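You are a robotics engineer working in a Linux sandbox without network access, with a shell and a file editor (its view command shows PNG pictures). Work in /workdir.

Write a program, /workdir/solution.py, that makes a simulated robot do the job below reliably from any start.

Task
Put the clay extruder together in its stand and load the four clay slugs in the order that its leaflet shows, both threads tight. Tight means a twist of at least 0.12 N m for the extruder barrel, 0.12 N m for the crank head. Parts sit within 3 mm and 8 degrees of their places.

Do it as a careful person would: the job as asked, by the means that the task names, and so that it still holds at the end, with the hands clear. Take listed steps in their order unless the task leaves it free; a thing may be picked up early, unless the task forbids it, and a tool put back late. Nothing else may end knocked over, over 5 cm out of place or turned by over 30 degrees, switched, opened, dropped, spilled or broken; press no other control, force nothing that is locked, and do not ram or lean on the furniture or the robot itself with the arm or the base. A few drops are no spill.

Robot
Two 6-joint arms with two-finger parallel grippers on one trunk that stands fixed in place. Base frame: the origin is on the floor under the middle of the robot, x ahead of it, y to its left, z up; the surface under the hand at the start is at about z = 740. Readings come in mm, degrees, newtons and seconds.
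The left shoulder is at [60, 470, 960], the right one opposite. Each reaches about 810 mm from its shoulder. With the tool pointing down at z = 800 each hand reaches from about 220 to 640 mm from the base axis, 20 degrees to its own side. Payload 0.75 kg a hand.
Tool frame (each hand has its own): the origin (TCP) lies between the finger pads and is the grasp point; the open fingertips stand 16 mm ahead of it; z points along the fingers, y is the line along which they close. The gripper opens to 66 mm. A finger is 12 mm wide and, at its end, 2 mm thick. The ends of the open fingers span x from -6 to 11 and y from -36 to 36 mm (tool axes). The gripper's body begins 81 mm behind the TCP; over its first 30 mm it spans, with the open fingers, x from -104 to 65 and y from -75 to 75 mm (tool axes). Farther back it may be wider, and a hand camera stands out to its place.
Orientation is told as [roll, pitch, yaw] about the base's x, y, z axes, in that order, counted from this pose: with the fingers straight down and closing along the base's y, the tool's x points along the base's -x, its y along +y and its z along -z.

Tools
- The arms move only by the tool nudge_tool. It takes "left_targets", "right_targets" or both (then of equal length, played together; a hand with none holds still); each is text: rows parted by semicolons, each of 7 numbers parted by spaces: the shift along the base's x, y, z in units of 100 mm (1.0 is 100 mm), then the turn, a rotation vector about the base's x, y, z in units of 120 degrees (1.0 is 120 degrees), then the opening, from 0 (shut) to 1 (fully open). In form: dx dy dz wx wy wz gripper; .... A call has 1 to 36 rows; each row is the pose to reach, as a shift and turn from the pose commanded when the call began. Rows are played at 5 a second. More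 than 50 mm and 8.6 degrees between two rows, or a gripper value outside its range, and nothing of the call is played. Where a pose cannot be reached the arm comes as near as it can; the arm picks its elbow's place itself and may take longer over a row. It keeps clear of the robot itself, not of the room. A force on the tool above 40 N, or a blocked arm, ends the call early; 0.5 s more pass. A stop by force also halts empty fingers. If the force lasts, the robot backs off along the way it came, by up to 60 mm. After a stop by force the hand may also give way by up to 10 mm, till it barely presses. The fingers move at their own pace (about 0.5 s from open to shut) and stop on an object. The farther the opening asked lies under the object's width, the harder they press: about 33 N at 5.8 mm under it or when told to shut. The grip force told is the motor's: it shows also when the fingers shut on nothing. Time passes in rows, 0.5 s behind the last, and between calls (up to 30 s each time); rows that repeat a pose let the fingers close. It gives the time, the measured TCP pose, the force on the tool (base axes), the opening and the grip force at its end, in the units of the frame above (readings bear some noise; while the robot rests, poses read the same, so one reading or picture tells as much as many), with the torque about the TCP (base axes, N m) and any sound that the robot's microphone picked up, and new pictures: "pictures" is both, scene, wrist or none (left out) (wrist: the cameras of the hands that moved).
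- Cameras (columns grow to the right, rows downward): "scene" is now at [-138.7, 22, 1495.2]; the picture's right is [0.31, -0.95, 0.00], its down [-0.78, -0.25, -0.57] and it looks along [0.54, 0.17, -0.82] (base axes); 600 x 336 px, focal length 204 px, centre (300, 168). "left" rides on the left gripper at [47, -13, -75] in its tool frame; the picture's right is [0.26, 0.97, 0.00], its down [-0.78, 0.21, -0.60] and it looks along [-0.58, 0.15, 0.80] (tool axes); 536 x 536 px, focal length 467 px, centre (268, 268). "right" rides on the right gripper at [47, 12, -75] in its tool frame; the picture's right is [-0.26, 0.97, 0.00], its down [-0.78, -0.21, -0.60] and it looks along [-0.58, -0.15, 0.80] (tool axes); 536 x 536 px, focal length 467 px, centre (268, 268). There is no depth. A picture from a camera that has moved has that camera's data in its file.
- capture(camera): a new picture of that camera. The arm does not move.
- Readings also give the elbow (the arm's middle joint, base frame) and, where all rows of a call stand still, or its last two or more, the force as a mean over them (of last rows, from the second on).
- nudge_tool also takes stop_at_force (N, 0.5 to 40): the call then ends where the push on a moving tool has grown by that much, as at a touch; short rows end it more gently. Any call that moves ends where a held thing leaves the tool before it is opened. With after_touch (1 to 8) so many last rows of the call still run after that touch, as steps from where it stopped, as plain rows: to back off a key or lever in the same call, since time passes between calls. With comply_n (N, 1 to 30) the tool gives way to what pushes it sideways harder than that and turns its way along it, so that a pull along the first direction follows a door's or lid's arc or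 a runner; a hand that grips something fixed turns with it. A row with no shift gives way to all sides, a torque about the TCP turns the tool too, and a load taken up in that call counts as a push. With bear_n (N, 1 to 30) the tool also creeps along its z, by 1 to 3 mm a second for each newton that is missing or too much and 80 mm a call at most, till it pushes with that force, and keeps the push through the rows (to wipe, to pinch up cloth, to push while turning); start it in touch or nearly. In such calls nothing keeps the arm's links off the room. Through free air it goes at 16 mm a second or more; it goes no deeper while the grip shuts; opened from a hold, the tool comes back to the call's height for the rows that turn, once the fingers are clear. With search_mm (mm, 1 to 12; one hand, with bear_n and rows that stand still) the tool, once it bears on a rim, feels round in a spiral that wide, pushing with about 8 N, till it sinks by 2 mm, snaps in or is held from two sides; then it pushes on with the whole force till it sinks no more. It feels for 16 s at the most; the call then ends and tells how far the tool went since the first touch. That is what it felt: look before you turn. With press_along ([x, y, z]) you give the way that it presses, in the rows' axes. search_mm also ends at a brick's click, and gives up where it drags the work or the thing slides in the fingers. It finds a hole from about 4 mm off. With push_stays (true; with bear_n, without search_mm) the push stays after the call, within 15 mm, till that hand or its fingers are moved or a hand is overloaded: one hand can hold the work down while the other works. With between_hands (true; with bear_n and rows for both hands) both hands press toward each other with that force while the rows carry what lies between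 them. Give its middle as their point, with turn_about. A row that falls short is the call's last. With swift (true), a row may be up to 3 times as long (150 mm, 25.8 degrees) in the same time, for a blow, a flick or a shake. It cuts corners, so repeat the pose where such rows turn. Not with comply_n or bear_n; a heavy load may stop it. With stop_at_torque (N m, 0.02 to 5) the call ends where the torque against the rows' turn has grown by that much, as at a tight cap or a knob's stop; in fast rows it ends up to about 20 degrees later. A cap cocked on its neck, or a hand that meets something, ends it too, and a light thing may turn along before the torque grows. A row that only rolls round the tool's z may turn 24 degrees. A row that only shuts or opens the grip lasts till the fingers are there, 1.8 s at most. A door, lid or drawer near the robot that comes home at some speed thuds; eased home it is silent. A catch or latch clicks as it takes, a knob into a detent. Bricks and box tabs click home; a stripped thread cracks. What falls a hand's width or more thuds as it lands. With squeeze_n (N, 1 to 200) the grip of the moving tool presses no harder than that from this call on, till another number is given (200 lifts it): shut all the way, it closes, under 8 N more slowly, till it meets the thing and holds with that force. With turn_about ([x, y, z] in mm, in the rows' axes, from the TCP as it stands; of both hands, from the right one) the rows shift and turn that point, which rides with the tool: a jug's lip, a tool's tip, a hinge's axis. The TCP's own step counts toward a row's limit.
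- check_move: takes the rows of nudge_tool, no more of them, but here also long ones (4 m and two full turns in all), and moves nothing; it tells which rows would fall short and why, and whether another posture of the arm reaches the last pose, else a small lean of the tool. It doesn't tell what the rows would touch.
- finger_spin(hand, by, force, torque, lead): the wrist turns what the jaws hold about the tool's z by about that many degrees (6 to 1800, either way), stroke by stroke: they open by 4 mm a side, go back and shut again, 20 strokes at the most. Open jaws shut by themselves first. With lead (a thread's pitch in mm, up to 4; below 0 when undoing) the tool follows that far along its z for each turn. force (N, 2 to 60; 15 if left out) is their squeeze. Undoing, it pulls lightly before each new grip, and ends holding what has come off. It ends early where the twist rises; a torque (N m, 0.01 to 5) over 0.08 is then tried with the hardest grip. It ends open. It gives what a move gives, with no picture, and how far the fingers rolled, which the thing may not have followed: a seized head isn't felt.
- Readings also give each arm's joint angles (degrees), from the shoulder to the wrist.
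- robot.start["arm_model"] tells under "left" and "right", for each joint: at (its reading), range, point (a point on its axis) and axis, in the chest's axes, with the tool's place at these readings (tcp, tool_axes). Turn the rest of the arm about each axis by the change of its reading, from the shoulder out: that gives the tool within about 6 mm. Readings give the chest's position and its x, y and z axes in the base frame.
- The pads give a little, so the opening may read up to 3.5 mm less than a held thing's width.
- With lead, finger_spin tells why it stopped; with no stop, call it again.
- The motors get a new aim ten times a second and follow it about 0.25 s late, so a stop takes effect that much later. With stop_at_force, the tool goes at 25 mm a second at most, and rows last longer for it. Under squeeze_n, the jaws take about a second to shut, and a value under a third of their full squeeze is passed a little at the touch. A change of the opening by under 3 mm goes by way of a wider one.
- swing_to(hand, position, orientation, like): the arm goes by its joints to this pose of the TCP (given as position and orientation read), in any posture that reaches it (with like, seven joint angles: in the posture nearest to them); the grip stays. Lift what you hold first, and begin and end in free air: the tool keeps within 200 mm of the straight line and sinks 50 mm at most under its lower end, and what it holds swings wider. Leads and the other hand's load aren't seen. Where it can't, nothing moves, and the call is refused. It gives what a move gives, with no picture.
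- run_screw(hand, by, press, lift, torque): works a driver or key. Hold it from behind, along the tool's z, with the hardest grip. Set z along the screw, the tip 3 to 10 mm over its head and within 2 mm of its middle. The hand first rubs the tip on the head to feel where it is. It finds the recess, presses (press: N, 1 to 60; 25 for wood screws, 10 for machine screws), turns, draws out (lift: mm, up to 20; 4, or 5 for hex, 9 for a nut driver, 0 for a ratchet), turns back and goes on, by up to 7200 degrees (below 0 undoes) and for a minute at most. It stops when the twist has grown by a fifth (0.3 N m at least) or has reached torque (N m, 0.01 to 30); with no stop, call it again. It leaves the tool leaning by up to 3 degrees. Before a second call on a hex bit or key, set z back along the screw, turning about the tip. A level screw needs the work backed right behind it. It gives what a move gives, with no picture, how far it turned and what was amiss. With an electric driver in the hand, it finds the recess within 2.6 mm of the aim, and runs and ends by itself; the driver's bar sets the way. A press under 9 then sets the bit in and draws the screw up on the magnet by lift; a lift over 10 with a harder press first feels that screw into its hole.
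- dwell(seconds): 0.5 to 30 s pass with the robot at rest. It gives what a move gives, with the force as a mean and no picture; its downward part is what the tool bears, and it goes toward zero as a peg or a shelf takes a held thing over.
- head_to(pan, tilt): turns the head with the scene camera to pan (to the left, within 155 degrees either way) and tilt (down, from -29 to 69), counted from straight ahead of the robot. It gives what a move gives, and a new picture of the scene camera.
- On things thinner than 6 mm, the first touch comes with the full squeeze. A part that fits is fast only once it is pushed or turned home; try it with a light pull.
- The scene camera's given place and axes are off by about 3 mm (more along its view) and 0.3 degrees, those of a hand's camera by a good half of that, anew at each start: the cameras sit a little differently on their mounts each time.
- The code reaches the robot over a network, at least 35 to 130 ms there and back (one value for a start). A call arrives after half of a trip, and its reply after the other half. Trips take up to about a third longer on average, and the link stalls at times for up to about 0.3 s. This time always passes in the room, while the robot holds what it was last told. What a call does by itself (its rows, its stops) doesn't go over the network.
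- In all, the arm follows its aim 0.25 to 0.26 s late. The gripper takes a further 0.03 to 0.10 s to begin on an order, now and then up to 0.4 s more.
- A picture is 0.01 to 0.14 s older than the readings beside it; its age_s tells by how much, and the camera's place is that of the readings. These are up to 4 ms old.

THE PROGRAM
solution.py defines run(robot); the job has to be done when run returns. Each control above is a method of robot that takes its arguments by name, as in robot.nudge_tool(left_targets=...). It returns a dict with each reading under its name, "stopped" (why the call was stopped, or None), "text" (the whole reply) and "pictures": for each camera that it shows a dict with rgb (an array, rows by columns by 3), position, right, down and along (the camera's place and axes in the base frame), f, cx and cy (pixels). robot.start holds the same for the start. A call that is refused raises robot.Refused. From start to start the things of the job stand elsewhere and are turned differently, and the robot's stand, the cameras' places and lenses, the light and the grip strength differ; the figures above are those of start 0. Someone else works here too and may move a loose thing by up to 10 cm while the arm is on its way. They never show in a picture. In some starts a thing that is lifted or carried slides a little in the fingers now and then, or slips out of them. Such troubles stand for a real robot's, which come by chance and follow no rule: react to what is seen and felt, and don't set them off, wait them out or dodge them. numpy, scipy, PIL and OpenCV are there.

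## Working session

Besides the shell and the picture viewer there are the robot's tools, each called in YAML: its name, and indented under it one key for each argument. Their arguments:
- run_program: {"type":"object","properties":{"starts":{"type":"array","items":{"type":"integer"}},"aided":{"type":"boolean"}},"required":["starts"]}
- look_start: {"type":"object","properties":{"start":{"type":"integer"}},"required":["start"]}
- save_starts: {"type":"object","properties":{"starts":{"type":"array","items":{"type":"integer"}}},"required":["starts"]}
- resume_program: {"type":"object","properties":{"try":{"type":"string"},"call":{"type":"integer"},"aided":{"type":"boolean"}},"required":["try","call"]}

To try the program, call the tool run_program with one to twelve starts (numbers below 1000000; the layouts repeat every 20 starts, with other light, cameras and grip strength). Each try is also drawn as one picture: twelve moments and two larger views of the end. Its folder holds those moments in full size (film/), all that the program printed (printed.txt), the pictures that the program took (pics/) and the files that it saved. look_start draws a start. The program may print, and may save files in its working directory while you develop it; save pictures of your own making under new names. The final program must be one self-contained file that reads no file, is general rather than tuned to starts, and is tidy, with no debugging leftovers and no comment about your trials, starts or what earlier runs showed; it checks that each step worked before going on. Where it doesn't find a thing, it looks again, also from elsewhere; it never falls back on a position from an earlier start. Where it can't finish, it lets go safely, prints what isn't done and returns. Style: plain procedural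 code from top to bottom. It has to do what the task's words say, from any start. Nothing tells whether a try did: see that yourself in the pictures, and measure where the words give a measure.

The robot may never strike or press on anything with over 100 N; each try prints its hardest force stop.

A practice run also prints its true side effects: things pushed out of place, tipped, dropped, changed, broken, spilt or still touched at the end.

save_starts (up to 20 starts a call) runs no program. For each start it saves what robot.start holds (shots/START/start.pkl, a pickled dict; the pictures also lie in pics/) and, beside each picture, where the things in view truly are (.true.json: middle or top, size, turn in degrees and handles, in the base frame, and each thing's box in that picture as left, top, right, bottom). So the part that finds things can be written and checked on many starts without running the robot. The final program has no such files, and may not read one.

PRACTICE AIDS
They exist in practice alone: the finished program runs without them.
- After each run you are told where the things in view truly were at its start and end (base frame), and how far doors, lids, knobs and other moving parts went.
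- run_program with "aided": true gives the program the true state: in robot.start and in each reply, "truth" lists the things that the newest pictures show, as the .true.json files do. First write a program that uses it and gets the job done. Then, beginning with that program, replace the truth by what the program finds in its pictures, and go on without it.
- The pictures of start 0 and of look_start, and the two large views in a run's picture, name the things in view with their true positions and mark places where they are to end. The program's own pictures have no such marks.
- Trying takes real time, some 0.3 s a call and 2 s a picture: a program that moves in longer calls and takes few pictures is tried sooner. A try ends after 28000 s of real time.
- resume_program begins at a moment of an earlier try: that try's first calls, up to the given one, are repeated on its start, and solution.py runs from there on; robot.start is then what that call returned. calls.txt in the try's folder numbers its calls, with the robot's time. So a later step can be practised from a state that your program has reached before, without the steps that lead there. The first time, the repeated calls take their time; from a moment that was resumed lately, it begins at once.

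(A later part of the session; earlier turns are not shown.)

```bash
cd /workdir; cat dev/src/60_handle.py
```

```text
# ---------------------------------------------------------------- picking up and putting in

SOCKET_TOP = 50.75
SHIFTS = np.vstack([np.zeros(3), 3 * np.eye(3), -3 * np.eye(3)])


def assembly(job):
    """The stand with those parts in it that show from outside."""
    return joined([STAND] + [placed(PARTS[name]["shape"], *pose) for name, pose in job["seats"].items()])


def mouth(job):
    """The uppermost part in the stand, with its origin in the mouth that takes the next one, and that mouth's height."""
    if not job["seats"]:
        return raised(STAND, -SOCKET_TOP), SOCKET_TOP
    name, (_, seat) = list(job["seats"].items())[-1]
    return raised(PARTS[name]["shape"], -PARTS[name]["height"]), seat[2] + PARTS[name]["height"]


def tool_place(grip, R, p):
    """The tool's position for gripping, turned as R, at the point p."""
    return p - R @ [grip[1], 0, grip[2]]


def grip_pose(grip, p, yaw, tilt):
    """The tool's pose for gripping an upright part that stands at p."""
    R = pointing(yaw, tilt)
    return R, tool_place(grip, R, p + UP * grip[0])


def best_yaw(arm, grip, solids, points, R, p, tilt, period):
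    """How well it suits to hold a part at this pose, and the best yaw for that."""
    middle = outward(arm, p)
    first = middle + wrapped(heading(R[:, 1]) - middle, period) if period else middle
    yaws = [yaw for yaw in first + np.arange(-12, 13) * (period or 10) if abs(yaw - middle) <= 120]
    return max((comfort(arm, solids, points, *grip_pose(grip, p, yaw, tilt)) - abs(yaw - middle) / 90, yaw) for yaw in yaws)


def entry_yaw(job, arm, name, solids, grip, tilt):
    """How well it suits to bring a part to the mouth with this grip and tilt, and the best yaw for that."""
    R, p = job["stand"]
    return best_yaw(arm, grip, solids, hand_points(PARTS[name]["width"] + 18), R, p + UP * (mouth(job)[1] + 15), tilt,
                    60 if name == "nozzle" else 0)


def plan(job, name):
    """Choose the arm and how to turn the tool for picking a part up, such that it can be put in as well."""
    part = PARTS[name]
    R, p = job["places"][name]
    round_part, round_stand = obstacles(job, p), obstacles(job, job["stand"][1])
    points = hand_points(part["width"] + 18)
    coming_in = np.vstack([points, points - [0, 0, 25]])
    best = dict(score=-np.inf)
    for tilt, arm in itertools.product(sorted(range(-16, 57, 4), key=abs), job["arms"]):
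        if best["score"] > 10 - abs(tilt) / 8:
            break
        picking, yaw = best_yaw(arm, part["grip"], round_part, coming_in, R, p, tilt, part["period"])
        score = min(picking, entry_yaw(job, arm, name, round_stand, part["grip"], tilt)[0]) - abs(tilt) / 8
        if score > best["score"]:
            best = dict(score=score, arm=arm, R=pointing(yaw, tilt))
    return best


def set_fingers(job, arm, opening, **options):
    move(job, arm, [arm["aim"]] * 2, opening, **options)


def rise(job, arm, height):
    """Lift the tool straight up."""
    pose = tool_pose(arm)
    glide(job, arm, *lifted(arm, pose, pose[1][2] + height))


def over(arm, name, grip, R, p):
    """The pose from which the open fingers come down round a part, to the pose R, p."""
    return lifted(arm, (R, p - R[:, 2] * (PARTS[name]["height"] - grip[0] - grip[2] + 32)))


def close_in(job, arm, name, R, p, level=1.3):
    """Bring the open fingers down round a part, to within `level` of this pose's height."""
    arm["asked"] = min(PARTS[name]["width"] + 18, FULL_OPENING)
    steer(job, arm, *lifted(arm, (R, p - R[:, 2] * 8)), 2.5, 4)
    steer(job, arm, R, p, 1.1, level)


def shut_on(job, arm, name, by_its_ends=False):
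    set_fingers(job, arm, 0, squeeze_n=PARTS[name]["squeeze"])
    arm["width"] = PARTS[name]["height" if by_its_ends else "width"]
    if not holds(arm):
        raise Trouble(f"the fingers did not close on the {name}")


def pick(job, arm, name, grip, R):
    """Grip a part with the tool turned as R, and lift it. Near the base, it is drawn out from under its edge."""
    R_part, p_part = job["places"][name]
    travel(job, arm, *over(arm, name, grip, R, tool_place(grip, R, p_part + R_part[:, 2] * grip[0])), FULL_OPENING)
    view = look(job, arm)
    if name in job["fallen"]:
        fit = fit_fallen(view, name, [R_part], middle_of(name, R_part, p_part), 4, 25)
    else:
        fit = fit_part(view, name, R_part, p_part, 4, 25)
    if fit["share"] < 0.55 or np.linalg.norm(fit["p"] - p_part) > 20:
        raise Trouble(f"the {name} is no longer where it was")
    job["places"][name] = fit["R"], fit["p"]
    R = fit["R"] @ R_part.T @ R
    p = tool_place(grip, R, fit["p"] + fit["R"][:, 2] * grip[0])
    if name == "die" and name in job["fallen"]:
        close_in(job, arm, name, R, p + UP * 5)
        press_down(job, arm, R, p - UP * 3, 0.5)
    else:
        close_in(job, arm, name, R, p)
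    shut_on(job, arm, name, abs(R[:, 1] @ fit["R"][:, 2]) > 0.7)
    R, p = tool_pose(arm)
    off_base = np.array([np.clip(SHADE_EDGE - p[0], 0, 15), 0, 0])
    off_middle = R[:, 1] @ (middle_of(name, fit["R"], fit["p"]) - p)
    arm["load"] = dict(name=name, R=R.T @ fit["R"], p=R.T @ (fit["p"] - p) - [0, off_middle, 0],
                       origin=(fit["R"], fit["p"] + off_base))
    del job["places"][name]
    glide(job, arm, *lifted(arm, (R, p + off_base), p[2] + 25))


def holding_pose(arm, R, p):
    """The tool's pose that holds its load at p, upright in the frame R, with the pads closing along that frame's y."""
    load = arm["load"]
    up = load["R"][:, 2]
    sideways = np.array([0, 1, 0]) - up * up[1]
    sideways /= np.linalg.norm(sideways)
    R_tool = R @ np.array([np.cross(sideways, up), sideways, up])
    return R_tool, p - R_tool @ load["p"]


def measure_mouth(job, view):
    """The pose of the stand's uppermost mouth as this picture shows it."""
    top, height = mouth(job)
    R, p = job["stand"][0], job["stand"][1] + UP * height
    whole = best_fit(view, raised(assembly(job), -height), [(R, p + shift) for shift in SHIFTS], [3, 3, 3, 1, 1, 1.5], 16)
    fit = fit_shape(view, top, whole["R"], whole["p"], [1.5, 1.5, 0.7, 1, 1, 1.5])
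    if fit["share"] < 0.45 or fit["count"] < 20:
        raise Trouble("the extruder doesn't show as it should")
    return whole["R"], fit["p"]


def hover(job, arm, yaw):
    """Bring the load over the mouth, as little to one side as lets the camera see it, and measure both."""
    entry = job["stand"][1] + UP * mouth(job)[1]
    rim = entry + loop(15, 0)
    choices = []
    for x, y in itertools.product(range(-30, 31, 5), repeat=2):
        R, p = holding_pose(arm, turn(UP * yaw), entry + turn(UP * yaw) @ [x, y, 16])
        seen = visible(arm["view"], project(arm["view"], (rim - p) @ R)).mean()
        choices.append((min(seen, 0.85) - np.hypot(x, y) / 70 + min(slack(arm, R, p) - 3, 0) / 10, R, p))
    _, R, p = max(choices, key=lambda choice: choice[0])
    travel(job, arm, *lifted(arm, (R, p)))
    return measure_mouth(job, look(job, arm))


def let_go(job, arm, height, back=0.0):
    """Stop pressing, open the fingers, and draw the hand so far back along them and then up by this height."""
    arm["load"] = None
    glide(job, arm, *tool_pose(arm))
    set_fingers(job, arm, FULL_OPENING)
    if back:
        R, p = tool_pose(arm)
        glide(job, arm, *lifted(arm, (R, p - R[:, 2] * back)))
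    rise(job, arm, height)


def above_grip(name, grip="grip"):
    """How far the open hand has to rise to come clear of a part."""
    return PARTS[name]["height"] - PARTS[name][grip][0] + 25


def fingertip_room(arm):
    """How far the load may go into the mouth before the fingertips meet the rim. With the crank they pass outside it."""
    load = arm["load"]
    return np.inf if load["name"] == "crank" else min((np.array([x, 0, 16]) - load["p"]) @ load["R"][:, 2] for x in (-3, 9))


def line_up(job, arm, name):
    """Hold the load just over the mouth, turned to fit. Gives its frame and the mouth's place."""
    up, foot = arm["load"]["R"][:, 2], arm["load"]["p"]
    tilt = heading([-up[2], -up[0]])
    suits, yaw = entry_yaw(job, arm, name, obstacles(job, job["stand"][1]), (0, foot[0], foot[2]), tilt)
    if suits < -5:
        raise Trouble(f"the {name} has swung in the fingers, too far to be put in")
    R_mouth, entry = hover(job, arm, yaw)
    R = R_mouth @ turn(UP * (yaw - heading(R_mouth[:, 0])))
    if name == "nozzle":
        held = R_mouth.T @ holding_pose(arm, R, entry)[0] @ arm["load"]["R"]
        R = R @ turn(-UP * wrapped(heading(held[:, 0]), 60))
    steer(job, arm, *holding_pose(arm, R, entry + R[:, 2] * 11), 2, 3)
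    look(job, arm)
    steer(job, arm, *holding_pose(arm, R, entry + R[:, 2] * max(3.5, 1.5 - fingertip_room(arm))), 0.6, 1.5)
    return R, entry


def lower(job, arm, name, R, entry):
    """Lower the load into the mouth as far as the fingertips allow, which with the die is not at all. Tells if it went in."""
    wanted, enough, hardest = PARTS[name]["entering"]
    depth = min(wanted, fingertip_room(arm) - 1)
    return not wanted or press_down(job, arm, *holding_pose(arm, R, entry - R[:, 2] * depth), hardest) < max(depth - enough, 1.5)


def note_put_in(job, arm):
    """Note that the load is now in the stand."""
    name = arm["load"]["name"]
    if "rest" in PARTS[name]:
        turned = heading((job["stand"][0].T @ tool_pose(arm)[0] @ arm["load"]["R"])[:, 0])
        job["seats"][name] = turn(UP * turned * (name == "crank")), UP * PARTS[name]["rest"]
    job["put_in"].append(name)


def put_in(job, arm, name):
    """Set the load into the mouth and let go of it. A loose part slides down the rest of the way."""
    look(job, arm)
    for _ in range(3):
        if lower(job, arm, name, *line_up(job, arm, name)):
            break
        rise(job, arm, 20)
    else:
        raise Trouble(f"the {name} did not go in")
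    note_put_in(job, arm)
    let_go(job, arm, above_grip(name))


def set_down(job, arm, R_part, place):
    """Set the load down on a place, turned as R_part, and let go of it."""
    load = arm["load"]
    R = R_part @ load["R"].T
    middle = R @ middle_of(load["name"], load["R"], load["p"])
    p = place - [middle[0], middle[1], (load_points(load) @ R[2]).min()]
    rise(job, arm, 25)
    travel(job, arm, *lifted(arm, (R, p + UP * 15)))
    press_down(job, arm, R, p - UP * 3, 0.0)
    job["places"][load["name"]] = R_part, R @ load["p"] + p
    let_go(job, arm, above_grip(load["name"]), 25)


# ---------------------------------------------------------------- standing a fallen part up

def clear_place(job, arm, solids):
    """A place on the table that has room round it and lies well within the arm's reach."""
    places = job["stand"][1] + [(x, y, 0) for x in range(-120, 101, 20) for y in range(-260, 261, 20)]
    return max(places, key=lambda place: min(clearance(solids, place + loop(5, 5, 4)), 70)
               - abs(np.linalg.norm((place - arm["shoulder"])[:2]) - 450) / 8)


def settling(name, angle):
    """What it costs to let go of a part that leans by this angle: the least if it surely drops on its foot."""
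    quarters = round(abs(angle) / 90)
    tipping = heading([PARTS[name]["height"], PARTS[name]["width"]])
    off = abs(wrapped(angle, 90))
    return 7 * quarters + off / 15 if off < (90 - tipping if quarters == 1 else tipping) / 2 else np.inf


def ways_to_turn(job, arm, name, grip, points):
    """The ways to move a fallen part to a clear place, as (worth, its orientation, the tool's, its pose there).

    Gripped by its sides, it can be tipped up. Gripped by its ends, it can only be laid down more handily.
    """
    part, R_part, solids = PARTS[name], job["places"][name][0], obstacles(job)
    place = clear_place(job, arm, solids)
    settings = [(*best_yaw(arm, grip, solids, points, np.eye(3), place, tilt, 0), tilt) for tilt in range(-50, 81, 5)]
    crosswise = pointing(best_yaw(arm, grip, solids, points, turn(UP * outward(arm, place)), place, 0, 180)[1], 0)
    ends = [R_part] if "seat" in part else [R_part, R_part @ turn([180, 0, 0])]
    ways = []
    for tilt in range(-180, 180, 5):
        worth, R_there = max(((room / 2 - settling(name, wrapped(tilt - lower)) + np.cos(np.radians(lower)), pointing(yaw, lower))
                              for room, yaw, lower in settings if room > 0), key=lambda way: way[0], default=(-np.inf, DOWN))
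        ways += [(worth, end, end @ pointing(yaw, tilt), R_there)
                 for end in ends for yaw in range(0, 360, 30 if part["period"] else 10)]
        ways += [(-15, R_part, R_part @ turn([side, 0, 0]) @ pointing(0, tilt), crosswise)
                 for side in (90, -90) if name not in TALL_PARTS]
    return [(worth - R[2, 2], end, R, (R_there @ R.T @ end, place)) for worth, end, R, R_there in ways
            if worth > -np.inf and R[2, 2] < -0.55 and abs(R[2, 1]) < 0.15]


def turn_over(job, name):
    """Pick a fallen part up and set it down upright, or else so that it can be stood up next time."""
    part, (R_part, foot) = PARTS[name], job["places"][name]
    grip, middle = (part["body"], 3, 16 if name == "die" else 12), middle_of(name, R_part, foot)
    solids = obstacles(job, np.linspace(foot, foot + R_part[:, 2] * part["height"], 5))
    points = hand_points(part["width"] + 18)
    choices = []
    for arm in job["arms"]:
        for worth, end, R, goal in ways_to_turn(job, arm, name, grip, points):
            room = comfort(arm, solids, points, R, tool_place(grip, R, middle + UP * 5))
            if room > 0:
                choices.append((worth + room, arm, end, R, goal))
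    if not choices:
        raise Trouble(f"the {name} lies where no hand can grip it")
    _, arm, end, R, goal = max(choices, key=lambda choice: choice[0])
    job["places"][name] = end, middle - end[:, 2] * grip[0]
    pick(job, take_turn(job, arm), name, grip, R)
    arm["load"]["origin"] = goal
    set_down(job, arm, *goal)
```

```bash
cd /workdir; cat dev/src/65_check.py dev/src/70_screw.py dev/src/80_run.py
```

```text
# ---------------------------------------------------------------- checking what was put in

FINGERTIPS = (0, 3, 16)
# How red and how blue the bore looks against the stand's plate, by the part that is uppermost in it.
BORE_TINTS = dict(nozzle=(-0.35, 0.55), die=(0.19, 0.07), white=(0.19, 0.07), black=(0.19, 0.07), purple=(0.19, 0.31),
                  pink=(0.58, 0.25), piston=(0.38, -0.76))


def take_back(job, name):
    """Note that a part is not in its place in the stand after all."""
    job["seats"].pop(name, None)
    job["put_in"].remove(name)
    job["fallen"].add(name)
    job["places"][name] = job["stand"]


def measure_seat(job, arm, name):
    """The pose of the uppermost part in a picture from the side, and how far it is over its seat and out of true."""
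    part, (R, p) = PARTS[name], job["seats"][name]
    R_stand, p_stand = job["stand"]
    below = placed(assembly(dict(seats={key: pose for key, pose in job["seats"].items() if key != name})), R.T, -R.T @ p)
    planes = below["planes"] + part["shape"]["planes"]
    turns = range(0, part["period"], 15) if part["period"] else [0]
    wobble = 0.2 if "twist" in part else 2
    for swing in (0, 50, -50):
        view = look_at(job, arm, p_stand + p + UP * min(part["height"] / 2, 15), 210, swing, 16)
        if not view:
            continue
        base = best_fit(view, dict(below, planes=planes), [(R_stand @ R, p_stand + p + shift) for shift in SHIFTS],
                        [3, 3, 3, 1, 1, 1.5], 16)
        starts = [(base["R"] @ turn(UP * angle), base["p"] + UP * z) for z in (0, 3, 6, 9) for angle in turns]
        fit = best_fit(view, dict(part["shape"], planes=planes), starts, [0.2, 0.2, 2, wobble, wobble, 8 if part["period"] else 0], 0)
        if min(base["share"], fit["share"]) > 0.6:
            return (fit["R"], fit["p"]), (fit["p"] - base["p"])[2] + p[2] - part["seat"], lean(base["R"].T @ fit["R"])
    take_back(job, name)
    raise Trouble(f"the {name} doesn't show in the stand")


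def check_nozzle(job, arm):
    """See that the nozzle is down in its socket."""
    _, height, angle = measure_seat(job, arm, "nozzle")
    if height > 2.5 or angle > 5:
        take_back(job, "nozzle")
        raise Trouble("the nozzle is not down in its socket")


def ring_share(view, ring):
    """How much of a ring shows as an edge."""
    pixels = project(view, ring)
    normals = pixels - pixels.mean(0)
    offsets, clear = edge_profiles(view, pixels, normals / np.linalg.norm(normals, axis=1)[:, None], 3)
    return (clear * (np.abs(offsets) < 0.7)).max(1).mean()


def poke(job, arm):
    """Push what has stuck in the mouth down with the shut fingertips."""
    entry = job["stand"][1] + UP * mouth(job)[1]
    solids, points = obstacles(job, entry), hand_points(FULL_OPENING)
    choices = [(*best_yaw(arm, FINGERTIPS, solids, points, job["stand"][0], entry + UP * 25, tilt, 0), tilt)
               for tilt in range(0, 45, 4)]
    _, yaw, tilt = max(choices, key=lambda choice: choice[0] - choice[2] / 8)
    travel(job, arm, *lifted(arm, grip_pose(FINGERTIPS, entry + UP * 35, yaw, tilt)))
    entry = measure_mouth(job, look(job, arm))[1]
    set_fingers(job, arm, 0, squeeze_n=10)
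    steer(job, arm, *grip_pose(FINGERTIPS, entry + UP * 20, yaw, tilt), 1.0, 3)
    press_down(job, arm, *grip_pose(FINGERTIPS, entry - UP * 3, yaw, tilt), 4.0)
    rise(job, arm, 35)
    set_fingers(job, arm, FULL_OPENING)


def check_inside(job, arm, name):
    """See from above that a loose part lies square down in the bore, and help it down where it has stuck."""
    radius = PARTS[name]["width"] / 2
    for clear in (0.42, 0.35, 0.27, 0.27):
        view = look_down(job, arm, job["stand"][1] + UP * mouth(job)[1])
        R, entry = measure_mouth(job, view)
        if max(ring_share(view, loop(radius, -depth) @ R.T + entry) for depth in range(6, 90, 2)) > clear:
            break
        poke(job, arm)
    else:
        take_back(job, name)
        raise Trouble(f"the {name} is stuck in the mouth")
    rings = np.vstack([loop(share * radius, -10) for share in (0.65, 0.76, 0.87)])
    bore, plate = (sample(view["smooth"], project(view, points)[None])[0] for points in (entry + rings, job["stand"][1] + loop(45, 14)))
    seen = tints_of(bore, np.median(plate, axis=0)).mean(0)[:2]
    if np.linalg.norm(seen - BORE_TINTS[name]) > 1.5 * min(np.linalg.norm(seen - tint) for tint in BORE_TINTS.values()):
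        take_back(job, name)
        raise Trouble(f"the {name} doesn't show in the bore")


# ---------------------------------------------------------------- screwing

PITCH = 1.5
# Twists as they are felt, in N m. The joints' friction alone may feel like 0.11, and a weak grip slips at 0.24.
# On its seat, a thread's twist grows by about 0.04 with each step of a stroke.
RISING, FIRM, HARD = 0.11, 0.16, 0.3
BEARING = 3.5  # N
BAR_PLAY = 22.0  # how far the crank's bar may be turned from the middle of the gap between the fingers


def plan_strokes(job, name):
    """Choose the arm and the least tilt that allow good strokes round the stand's axis, and their range of yaws."""
    foot = job["stand"][1] + job["seats"][name][1]
    plans = []
    for arm, tilt in itertools.product(job["arms"], range(0, 37, 4)):
        middle = outward(arm, foot)
        sweep = next((angle for angle in range(0, 155, 2) for side in (-1, 1)
                      if slack(arm, *grip_pose(PARTS[name]["twist"], foot, middle + side * angle, tilt)) < 0), 155) - 2
        enough = 95 - BAR_PLAY if name == "crank" else 60
        plans.append((min(sweep, enough) - tilt / 20 + sweep / 1000, arm, tilt, (middle - sweep, middle + sweep)))
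    return max(plans, key=lambda plan: plan[0])[1:]


def first_yaw(name, R, yaws):
    """The yaw at which the next stroke begins, with the part turned as R."""
    if name != "crank":
        return yaws[1]
    bar = yaws[1] + BAR_PLAY - (yaws[1] + BAR_PLAY - heading(R[:, 1])) % 180
    return min(yaws[1], bar if bar > yaws[0] + 60 else bar + BAR_PLAY)


def twist_felt(arm):
    """The twist that resists a clockwise turn, from the torque about the tool's axis and the lag of the hand's roll."""
    axis = arm["read"][0][:, 2]
    told = -np.dot(arm["reply"][arm["side"] + "_torque"], axis)
    lag = inverse(arm, *arm["aim"])[5] - inverse(arm, *arm["read"])[5] - 0.3
    return (told + STIFFNESS[5] * lag) / 2 / -axis[2]


def stroke(job, arm, name, angle):
    """Turn the gripped part clockwise by this angle, in steps. Tells if it got tight.

    The hand bears down on the part, the harder the more it rises, so that it cannot draw anything out of the stand.
    """
    R, p = tool_pose(arm)
    axis = p + R @ [PARTS[name]["twist"][1], 0, PARTS[name]["twist"][2]]
    way = [(turn(-UP * turned) @ R, axis + turn(-UP * turned) @ (p - axis) - UP * PITCH * turned / 360)
           for turned in np.arange(0, angle + 1, 4)]
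    felt, heights = [0.0], []
    while way:
        count = 1 if felt[-1] > RISING else 3
        heights.append(tool_pose(arm)[1][2])
        press = min(BEARING + heights[-1] - min(heights), 9.0)
        move(job, arm, [command_for(arm, joints_for(arm, *pose), 0.0, press) for pose in way[:count]])
        del way[:count]
        if twist_felt(arm) > RISING:
            move(job, arm, [arm["aim"]] * 3)
        felt.append(twist_felt(arm))
        if felt[-1] > HARD or sum(twist > FIRM for twist in felt[-7:]) == 5:
            return True
    return False


def screw(job, name):
    """Screw a part home, stroke by stroke, till it is tight and down on its seat."""
    part = PARTS[name]
    arm, tilt, yaws = plan_strokes(job, name)
    take_turn(job, arm)
    R_stand, p_stand = job["stand"]
    R, foot = R_stand @ job["seats"][name][0], p_stand + job["seats"][name][1]
    for _ in range(16):
        travel(job, arm, *over(arm, name, part["twist"], *grip_pose(part["twist"], foot, first_yaw(name, R, yaws), tilt)),
               FULL_OPENING)
        fit = fit_part(look(job, arm), name, R, foot, 3, 16, any_turn=True)
        if fit["share"] < 0.5:
            R, foot = measure_seat(job, arm, name)[0]
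            continue
        R, foot = fit["R"], fit["p"]
        yaw = first_yaw(name, R, yaws)
        close_in(job, arm, name, *grip_pose(part["twist"], foot, yaw, tilt), 3.0)
        shut_on(job, arm, name)
        tight = stroke(job, arm, name, yaw - yaws[0])
        R = turn(UP * (heading(tool_pose(arm)[0][:, 1]) - 90 - yaw)) @ R
        job["seats"][name] = R_stand.T @ R, UP * part["seat" if tight else "rest"]
        let_go(job, arm, above_grip(name, "twist"))
        if tight:
            if measure_seat(job, arm, name)[1] > 2.8:
                raise Trouble(f"the {name} is hard to turn before it is down")
            return
    raise Trouble(f"the {name} does not get tight")


# ---------------------------------------------------------------- the job

def note_loss(job, arm):
    """Note that the load has left the fingers. Over the mouth it may have dropped in, which the step's check will show."""
    name = arm["load"]["name"]
    R, p = tool_pose(arm)
    place = np.append((R @ arm["load"]["p"] + p)[:2], TABLE)
    job["fallen"].add(name)
    if np.linalg.norm(place - job["stand"][1]) < 25:
        note_put_in(job, arm)
    else:
        job["places"][name] = np.eye(3), place
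    arm["load"] = None


def recover(job):
    """Put back what a hand still holds, and bring the hands up into free air."""
    for arm in job["arms"]:
        with contextlib.suppress(Trouble):
            if arm["load"] and holds(arm):
                set_down(job, arm, *arm["load"]["origin"])
        if arm["load"]:
            note_loss(job, arm)
        with contextlib.suppress(Trouble):
            if arm["asked"] < FULL_OPENING or arm["read"][1][2] < LOWEST_LOOK:
                let_go(job, arm, 70)


def find_upright(job, name):
    """Find a part, and stand it up if it has fallen over."""
    for _ in range(5):
        look_for(job, name)
        if lean(job["places"][name][0]) < 12:
            return
        turn_over(job, name)
    raise Trouble(f"the {name} does not stay upright")


def fetch(job, name):
    """Find a part, pick it up and put it into the stand."""
    find_upright(job, name)
    choice = plan(job, name)
    arm = take_turn(job, choice["arm"])
    pick(job, arm, name, PARTS[name]["grip"], choice["R"])
    put_in(job, arm, name)


def add_part(job, name):
    """Do the leaflet's step for one part and check it; try again where something goes wrong."""
    for _ in range(6):
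        try:
            if name not in job["put_in"]:
                fetch(job, name)
            if name == "nozzle":
                check_nozzle(job, job["working"])
            elif "twist" in PARTS[name]:
                screw(job, name)
            else:
                check_inside(job, job["working"], name)
            return
        except Trouble as trouble:
            print(f"{name}: {trouble}")
            recover(job)
    raise Trouble(f"the {name} could not be put in its place")


def run(robot):
    job = dict(robot=robot, arms=[new_arm(robot.start, side) for side in ("left", "right")], working=None,
               stand=None, clutter=[], places={}, put_in=[], seats={}, fallen=set())
    to_do = ["nozzle", "die", "barrel", "slugs", "piston", "crank"]
    try:
        for arm in job["arms"]:
            take_over(job, arm)
        survey(job)
        calibrate(job)
        to_do[3:4] = job["order"]
        while to_do:
            add_part(job, to_do[0])
            del to_do[0]
        print("The extruder is put together and loaded, and both threads are tight.")
    except (Trouble, robot.Refused) as trouble:
        print(f"Stopped, because {trouble}. Not done: {', '.join(to_do)}.")
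        recover(job)
    for arm in job["arms"]:
        with contextlib.suppress(Trouble):
            park(job, arm)
```

```bash
cd /workdir; cat dev/src/30_arm.py dev/src/35_clear.py
```

```text
# ---------------------------------------------------------------- the arms

JOINT_AXES = np.eye(3)[[2, 1, 1, 0, 1, 0]]
LINK_TO_TOOL = np.array([[0.0, 0.0, 1.0], [0.0, 1.0, 0.0], [-1.0, 0.0, 0.0]])
STIFFNESS = np.array([1.4, 1.4, 2.5, 0.5, 0.7, 0.25])  # of the joints, in N m a degree
FULL_OPENING = 66.0
HAND_BOX = box([-58, -75, -205], [65, 75, -50])


def new_arm(start, side):
    model = start["arm_model"][side]
    shoulder, elbow, wrist, tool = (np.array(point) for point in
                                    (model["point"][1], model["point"][3], model["point"][5], model["tcp"]))
    lengths = np.linalg.norm([elbow - shoulder, wrist - elbow, tool - wrist], axis=1)
    arm = dict(side=side, shoulder=shoulder + start["chest position"], lengths=lengths, offsets=np.zeros(6),
               trim=np.zeros(6), asked=FULL_OPENING, width=0.0, camera=None, load=None, aim=None)
    take_readings(arm, start)
    return arm


def take_readings(arm, reply):
    side = arm["side"]
    R = Rotation.from_euler("xyz", reply[side + "_orientation"], degrees=True).as_matrix() @ DOWN
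    arm.update(read=(R, np.array(reply[side + "_position"])), opening=reply[side + "_opening"], reply=reply)


def forward(arm, angles):
    """The tool's pose at these joint angles, and how it changes with each of them."""
    upper, fore, hand = arm["lengths"]
    R, p, axes, points = np.eye(3), arm["shoulder"], [], []
    for angle, axis, length in zip(angles, JOINT_AXES, (0, upper, fore, 0, hand, 0)):
        axes.append(R @ axis)
        points.append(p)
        R = R @ turn(axis * angle)
        p = p + R[:, 0] * length
    return R @ LINK_TO_TOOL, p, np.vstack([np.radians(np.cross(axes, p - points)).T, np.transpose(axes)])


def inverse(arm, R, p):
    """The joint angles for a pose, elbow up: swing, shoulder, elbow, forearm roll, wrist, hand roll."""
    upper, fore, hand = arm["lengths"]
    wrist = p - hand * R[:, 2] - arm["shoulder"]
    reach = np.linalg.norm(wrist)
    cosines = [(a * a + reach ** 2 - b * b) / (2 * a * reach) for a, b in ((upper, fore), (fore, upper))]
    at_shoulder, at_wrist = np.degrees(np.arccos(np.clip(cosines, -1, 1)))
    rise = np.degrees(np.arcsin(wrist[2] / reach))
    rest = turn([0, rise - at_wrist, 0]) @ turn(-UP * heading(wrist)) @ R @ LINK_TO_TOOL.T
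    return np.array([heading(wrist), -rise - at_shoulder, at_shoulder + at_wrist, heading([-rest[2, 0], rest[1, 0]]),
                     np.degrees(np.arccos(np.clip(rest[0, 0], -1, 1))), heading([rest[0, 2], rest[0, 1]])])


def error_at(arm, R, p):
    """How far the tool truly lies from this reading: a shift and a rotation vector."""
    error = forward(arm, inverse(arm, R, p))[2] @ arm["offsets"]
    return error[:3], error[3:]


def tool_pose(arm):
    """The tool's true pose, as far as the calibration tells it."""
    R, p = arm["read"]
    shift, twist = error_at(arm, R, p)
    return turn(twist) @ R, p + shift


def joints_for(arm, R, p):
    """The joint readings at which the tool truly has this pose."""
    shift, twist = error_at(arm, R, p)
    return inverse(arm, turn(-twist) @ R, p - shift)


def trunk_room(arm, R, p):
    """How far the hand keeps in front of the robot's own base, or above it."""
    if p[0] > 400:
        return np.inf
    R, p, _ = forward(arm, joints_for(arm, R, p))
    return max((HAND_BOX @ R.T + p)[:, 0].min() - 152, p[2] - 890)


def slack(arm, R, p):
    """How far a pose keeps off the base and full stretch (mm), a straight wrist and the joints' limits (degrees)."""
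    _, shoulder, elbow, forearm, wrist, hand = inverse(arm, R, p)
    spare = arm["lengths"][:2].sum() - np.linalg.norm(p - arm["lengths"][2] * R[:, 2] - arm["shoulder"])
    return min(-12 - shoulder, spare / 2 - 3, 150 - elbow, 85 - abs(forearm), wrist - 18, 120 - wrist, 168 - abs(hand),
               trunk_room(arm, R, p))


def command_for(arm, angles, senses=0.0, press=0.0):
    """The pose to command for these joint readings, while the joints move in these senses (-1, 0 or 1).

    It makes up for sag, friction and the load's weight, and has the tool press down so hard (N).
    """
    R, p, jacobian = forward(arm, angles)
    lever = np.linalg.norm((p - 100 * R[:, 2] - arm["shoulder"])[:2]) / 1000
    sag = np.array([0, 3.26 * lever - 0.16, 0.33, 0, 0, 0])
    friction = np.array([0.16, 0.48 + 1.59 * lever, 0.5, 0.15, 0.27, 0.16])
    lift = (PARTS[arm["load"]["name"]]["weight"] if arm["load"] else 0.0) - press
    return forward(arm, angles - sag + senses * friction + arm["trim"] + lift * np.degrees(jacobian[2]) / 1000 / STIFFNESS)[:2]


def take_over(job, arm):
    """Have the arm hold the pose that it has, or one just above. After this its commanded pose is known exactly."""
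    robot, side = job["robot"], arm["side"]
    arm["trim"] = np.zeros(6)
    for lift in (0, 15, 40):
        R, p = command_for(arm, inverse(arm, *lifted(arm, arm["read"], arm["read"][1][2] + lift)))
        orientation = Rotation.from_matrix(R @ DOWN).as_euler("xyz", degrees=True)
        try:
            take_readings(arm, robot.swing_to(hand=side, position=p.tolist(), orientation=orientation.tolist(),
                                              like=list(arm["reply"][side + "_joint angles"])))
        except robot.Refused:
            continue
        arm["aim"] = R, p
        return
    raise Trouble(f"the {side} arm doesn't take its orders")


def play(job, arm, poses, opening=None, **options):
    """Command the tool through these poses, one a row. Gives why the robot stopped, or None."""
    arm["asked"] = arm["asked"] if opening is None else min(opening, FULL_OPENING)
    for first in range(0, len(poses), 36):
        R_aim, p_aim = arm["aim"]
        rows = [[*(p - p_aim) / 100, *turn_of(R @ R_aim.T) / 120, arm["asked"] / FULL_OPENING]
                for R, p in poses[first:first + 36]]
        targets = {arm["side"] + "_targets": "; ".join(" ".join(f"{value:.6f}" for value in row) for row in rows)}
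        reply = job["robot"].nudge_tool(**targets, **options)
        take_readings(arm, reply)
        if reply["stopped"] or "out of reach" in reply["text"]:
            take_over(job, arm)
            return reply["stopped"] or "out of reach"
        arm["aim"] = poses[first + len(rows) - 1]
    return None


def move(job, arm, poses, opening=None, **options):
    """Play poses where nothing should stop the arm."""
    stopped = play(job, arm, poses, opening, **options)
    if stopped:
        raise Trouble(f"the {arm['side']} arm was stopped: {stopped}")


def spaced(pose_at, step):
    """Poses along a way from 0 to 1, eased at both ends, at most `step` mm and 8 degrees apart."""
    count = 1
    while True:
        shares = np.linspace(0, 1, count + 1)
        poses = [pose_at(share) for share in 0.4 * shares + 0.6 * shares ** 2 * (3 - 2 * shares)]
        longest = max(max(np.linalg.norm(q - p) / step, np.linalg.norm(turn_of(S @ R.T)) / 8)
                      for (R, p), (S, q) in zip(poses, poses[1:]))
        if longest <= 1:
            return poses[1:]
        count = int(count * longest) + 1


def straight(start, end, step=30.0):
    twist = turn_of(end[0] @ start[0].T)
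    return spaced(lambda share: (turn(twist * share) @ start[0], start[1] + (end[1] - start[1]) * share), step)


def by_joints(arm, start, end, step=45.0):
    first, last = inverse(arm, *start), inverse(arm, *end)
    return spaced(lambda share: forward(arm, first + (last - first) * share)[:2], step)


def commands(arm, way, press=0.0):
    """The poses to command so that the tool truly goes through those of a way, and then rests without creeping."""
    last, senses, poses = inverse(arm, *arm["read"]), np.zeros(6), [arm["aim"]]
    for pose in way:
        angles = joints_for(arm, *pose)
        moving = np.abs(angles - last) > 0.06
        senses[moving], last[moving] = np.sign(angles - last)[moving], angles[moving]
        poses += straight(poses[-1], command_for(arm, angles, senses, press), 48.0)
    poses += poses[-1:] + straight(poses[-1], command_for(arm, angles, 0.0, press), 48.0)
    return poses[1:] + poses[-1:] * 2


def glide(job, arm, R, p, step=12.0, press=0.0):
    """Move the tool straight to a pose."""
    move(job, arm, commands(arm, straight(tool_pose(arm), (R, p), step), press))


def steer(job, arm, R, p, near=1.0, level=1.5):
    """Move the tool to a pose in free air, and correct it till it is within `near` sideways and `level` in height.

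    Where the joints' friction makes it jump to and fro, more and more is allowed.
    """
    miss = np.zeros(3)
    for attempt in range(14):
        R_now, p_now = tool_pose(arm)
        before, miss = miss, p - p_now
        off = max(np.linalg.norm(miss[:2]) / near, abs(miss[2]) / level, np.linalg.norm(turn_of(R @ R_now.T)) / near)
        if off < max(1, 0.4 + attempt / 7):
            return
        if attempt > 1 and max(np.linalg.norm(miss[:2]), -miss[2]) > 8 and np.linalg.norm(miss - before) < 2:
            raise Trouble(f"something is in the {arm['side']} hand's way")
        glide(job, arm, R, p)
        arm["trim"] = arm["trim"] + 0.4 * (joints_for(arm, R, p) - inverse(arm, *arm["read"]))


def press_down(job, arm, R, p, hardest):
    """Lower the tool to a pose, pressing up to so hard (N) where it meets something. Gives how far above it stays."""
    press, gap = 0.0, tool_pose(arm)[1][2] - p[2]
    while press <= hardest and gap > 0.8:
        glide(job, arm, R, p + UP * max(gap - 4, 0), 2.0, press)
        before, gap = gap, tool_pose(arm)[1][2] - p[2]
        if before - gap < 0.7:
            press += max(0.5, press)
    return gap


# ---------------------------------------------------------------- keeping clear

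# A finger's cross-sections, as (z, x from, x to, y from, y to), with y counted from its pad.
FINGER = np.array([(16, -2, 8, 0, 1.75), (-24, -15.9, 15.9, 3.7, 19.5), (-60, -28.4, 23, 7, 35.5)])
# The boxes that hold the rest of the hand: its rail, its camera, the mount behind and the wrist.
HAND_PARTS = [((-35, -75, -111), (35, 75, -81)), ((35, -28, -150), (65, 28, -68)),
              ((-104, -28, -140), (-50, 28, -83)), ((-40, -40, -200), (40, 40, -120))]
SAG = 10.0


def fingers(opening):
    corners = np.array([(x, y + opening / 2, row[0]) for row in FINGER for x in row[1:3] for y in row[3:]])
    return make_shape([corners, corners * [1, -1, 1]])


def skin(low, high):
    """Points over the faces of a box, close enough together that no part fits between them."""
    points = np.array(list(itertools.product(*(np.linspace(a, b, int((b - a) / 20) + 2) for a, b in zip(low, high)))))
    return points[((points == low) | (points == high)).any(1)]


def hand_points(opening):
    """Points over the outside of the hand, in the tool's frame."""
    heights = np.arange(16, -70, -12)
    rows = np.transpose([np.interp(-heights, -FINGER[:, 0], column) for column in FINGER.T])
    edges = np.array([(x, y + opening / 2, row[0]) for row in rows for x in np.linspace(*row[1:3], 3) for y in row[3:]])
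    return np.vstack([edges, edges * [1, -1, 1]] + [skin(*corners) for corners in HAND_PARTS])


def load_points(load):
    """The corners of a held part, in the tool's frame."""
    return np.vstack(PARTS[load["name"]]["shape"]["solids"]) @ load["R"].T + load["p"]


def bulk(points):
    """The faces of an upright prism round these points."""
    normals = np.vstack([loop(1, 0, 12)[:-1], UP, -UP])
    return np.c_[normals, -(points @ normals.T).max(0)]


def obstacles(job, apart_from=None):
    """The faces of all solids that stand about, but for things at these places, and where each solid's faces begin."""
    things = [(solid, *job["stand"]) for solid in assembly(job)["solids"]] + job["clutter"]
    things += [(np.vstack(PARTS[name]["shape"]["solids"]), *pose) for name, pose in job["places"].items()]
    solids = [bulk(points @ R.T + p) for points, R, p in things
              if apart_from is None or np.linalg.norm((p - apart_from)[..., :2], axis=-1).min() > 26]
    solids += placed(LEAFLET, *job["leaflet"])["planes"] + placed(NEIGHBOURS, np.eye(3), job["leaflet"][1])["planes"]
    solids += BASE["planes"]
    return np.vstack(solids), np.cumsum([0] + [len(planes) for planes in solids[:-1]])


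def clearance(solids, points):
    """How far these points keep off the solids, at the least."""
    planes, firsts = solids
    return np.maximum.reduceat(points @ planes[:, :3].T + planes[:, 3], firsts, axis=1).min()


def comfort(arm, solids, points, R, p):
    """How well a pose suits: up to 10 with room to spare, under 0 if out of reach or in touch with something."""
    room = min(slack(arm, R, p), 10.0)
    if room < 0:
        return room
    over_table = (points[points[:, 2] < -25] @ R[2]).min() + p[2] - TABLE
    return min(room, 0.7 * over_table, 0.7 * clearance(solids, points @ R.T + p))


def outward(arm, place):
    """The heading from the arm's shoulder to a place."""
    return heading(place - arm["shoulder"])


def lifted(arm, pose, z=0.0):
    """The pose raised to at least this height, and leaned as far as the arm's reach asks for."""
    R, p = pose[0], np.append(pose[1][:2], max(pose[1][2], z))
    axis = turn(UP * outward(arm, p))[:, 1]
    for angle in range(70):
        leaned = turn(-angle * axis) @ R
        if inverse(arm, leaned, p)[2] > 16:
            break
    return leaned, p


def travel(job, arm, R, p, opening=None):
    """Go to a pose, over whatever stands in the way."""
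    start, goal = tool_pose(arm), (R, p)
    solids, points = obstacles(job), hand_points(FULL_OPENING)
    if arm["load"]:
        points = np.vstack([points, load_points(arm["load"])[::5]])
    ways = []
    for z in np.arange(min(start[1][2], goal[1][2]), TABLE + 330, 20):
        high_start, high_goal = lifted(arm, start, z), lifted(arm, goal, z)
        across = by_joints(arm, high_start, high_goal, 30.0 if arm["load"] else 40.0)
        sweep = [(points @ S.T + q - UP * SAG, trunk_room(arm, S, q)) for S, q in by_joints(arm, high_start, high_goal, 20.0)]
        room = min(min(clearance(solids, swept), swept[:, 2].min() - TABLE, 5 * off_base) for swept, off_base in sweep)
        ways.append((room, straight(start, high_start, 20.0) + across + straight(high_goal, goal, 20.0)))
        if room > 20:
            break
    arm["trim"] = np.zeros(6)
    move(job, arm, commands(arm, max(ways, key=lambda way: way[0])[1]), opening)


def park(job, arm):
    """Take the hand to its own side, out of the head camera's view and the other arm's way."""
    goal = pointing(0, 0), np.array([330, arm["shoulder"][1], TABLE + 260])
    if np.linalg.norm(arm["read"][1] - goal[1]) < 60:
        return
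    if job["stand"]:
        travel(job, arm, *goal)
    else:
        move(job, arm, commands(arm, by_joints(arm, arm["read"], goal, 40.0)))
```

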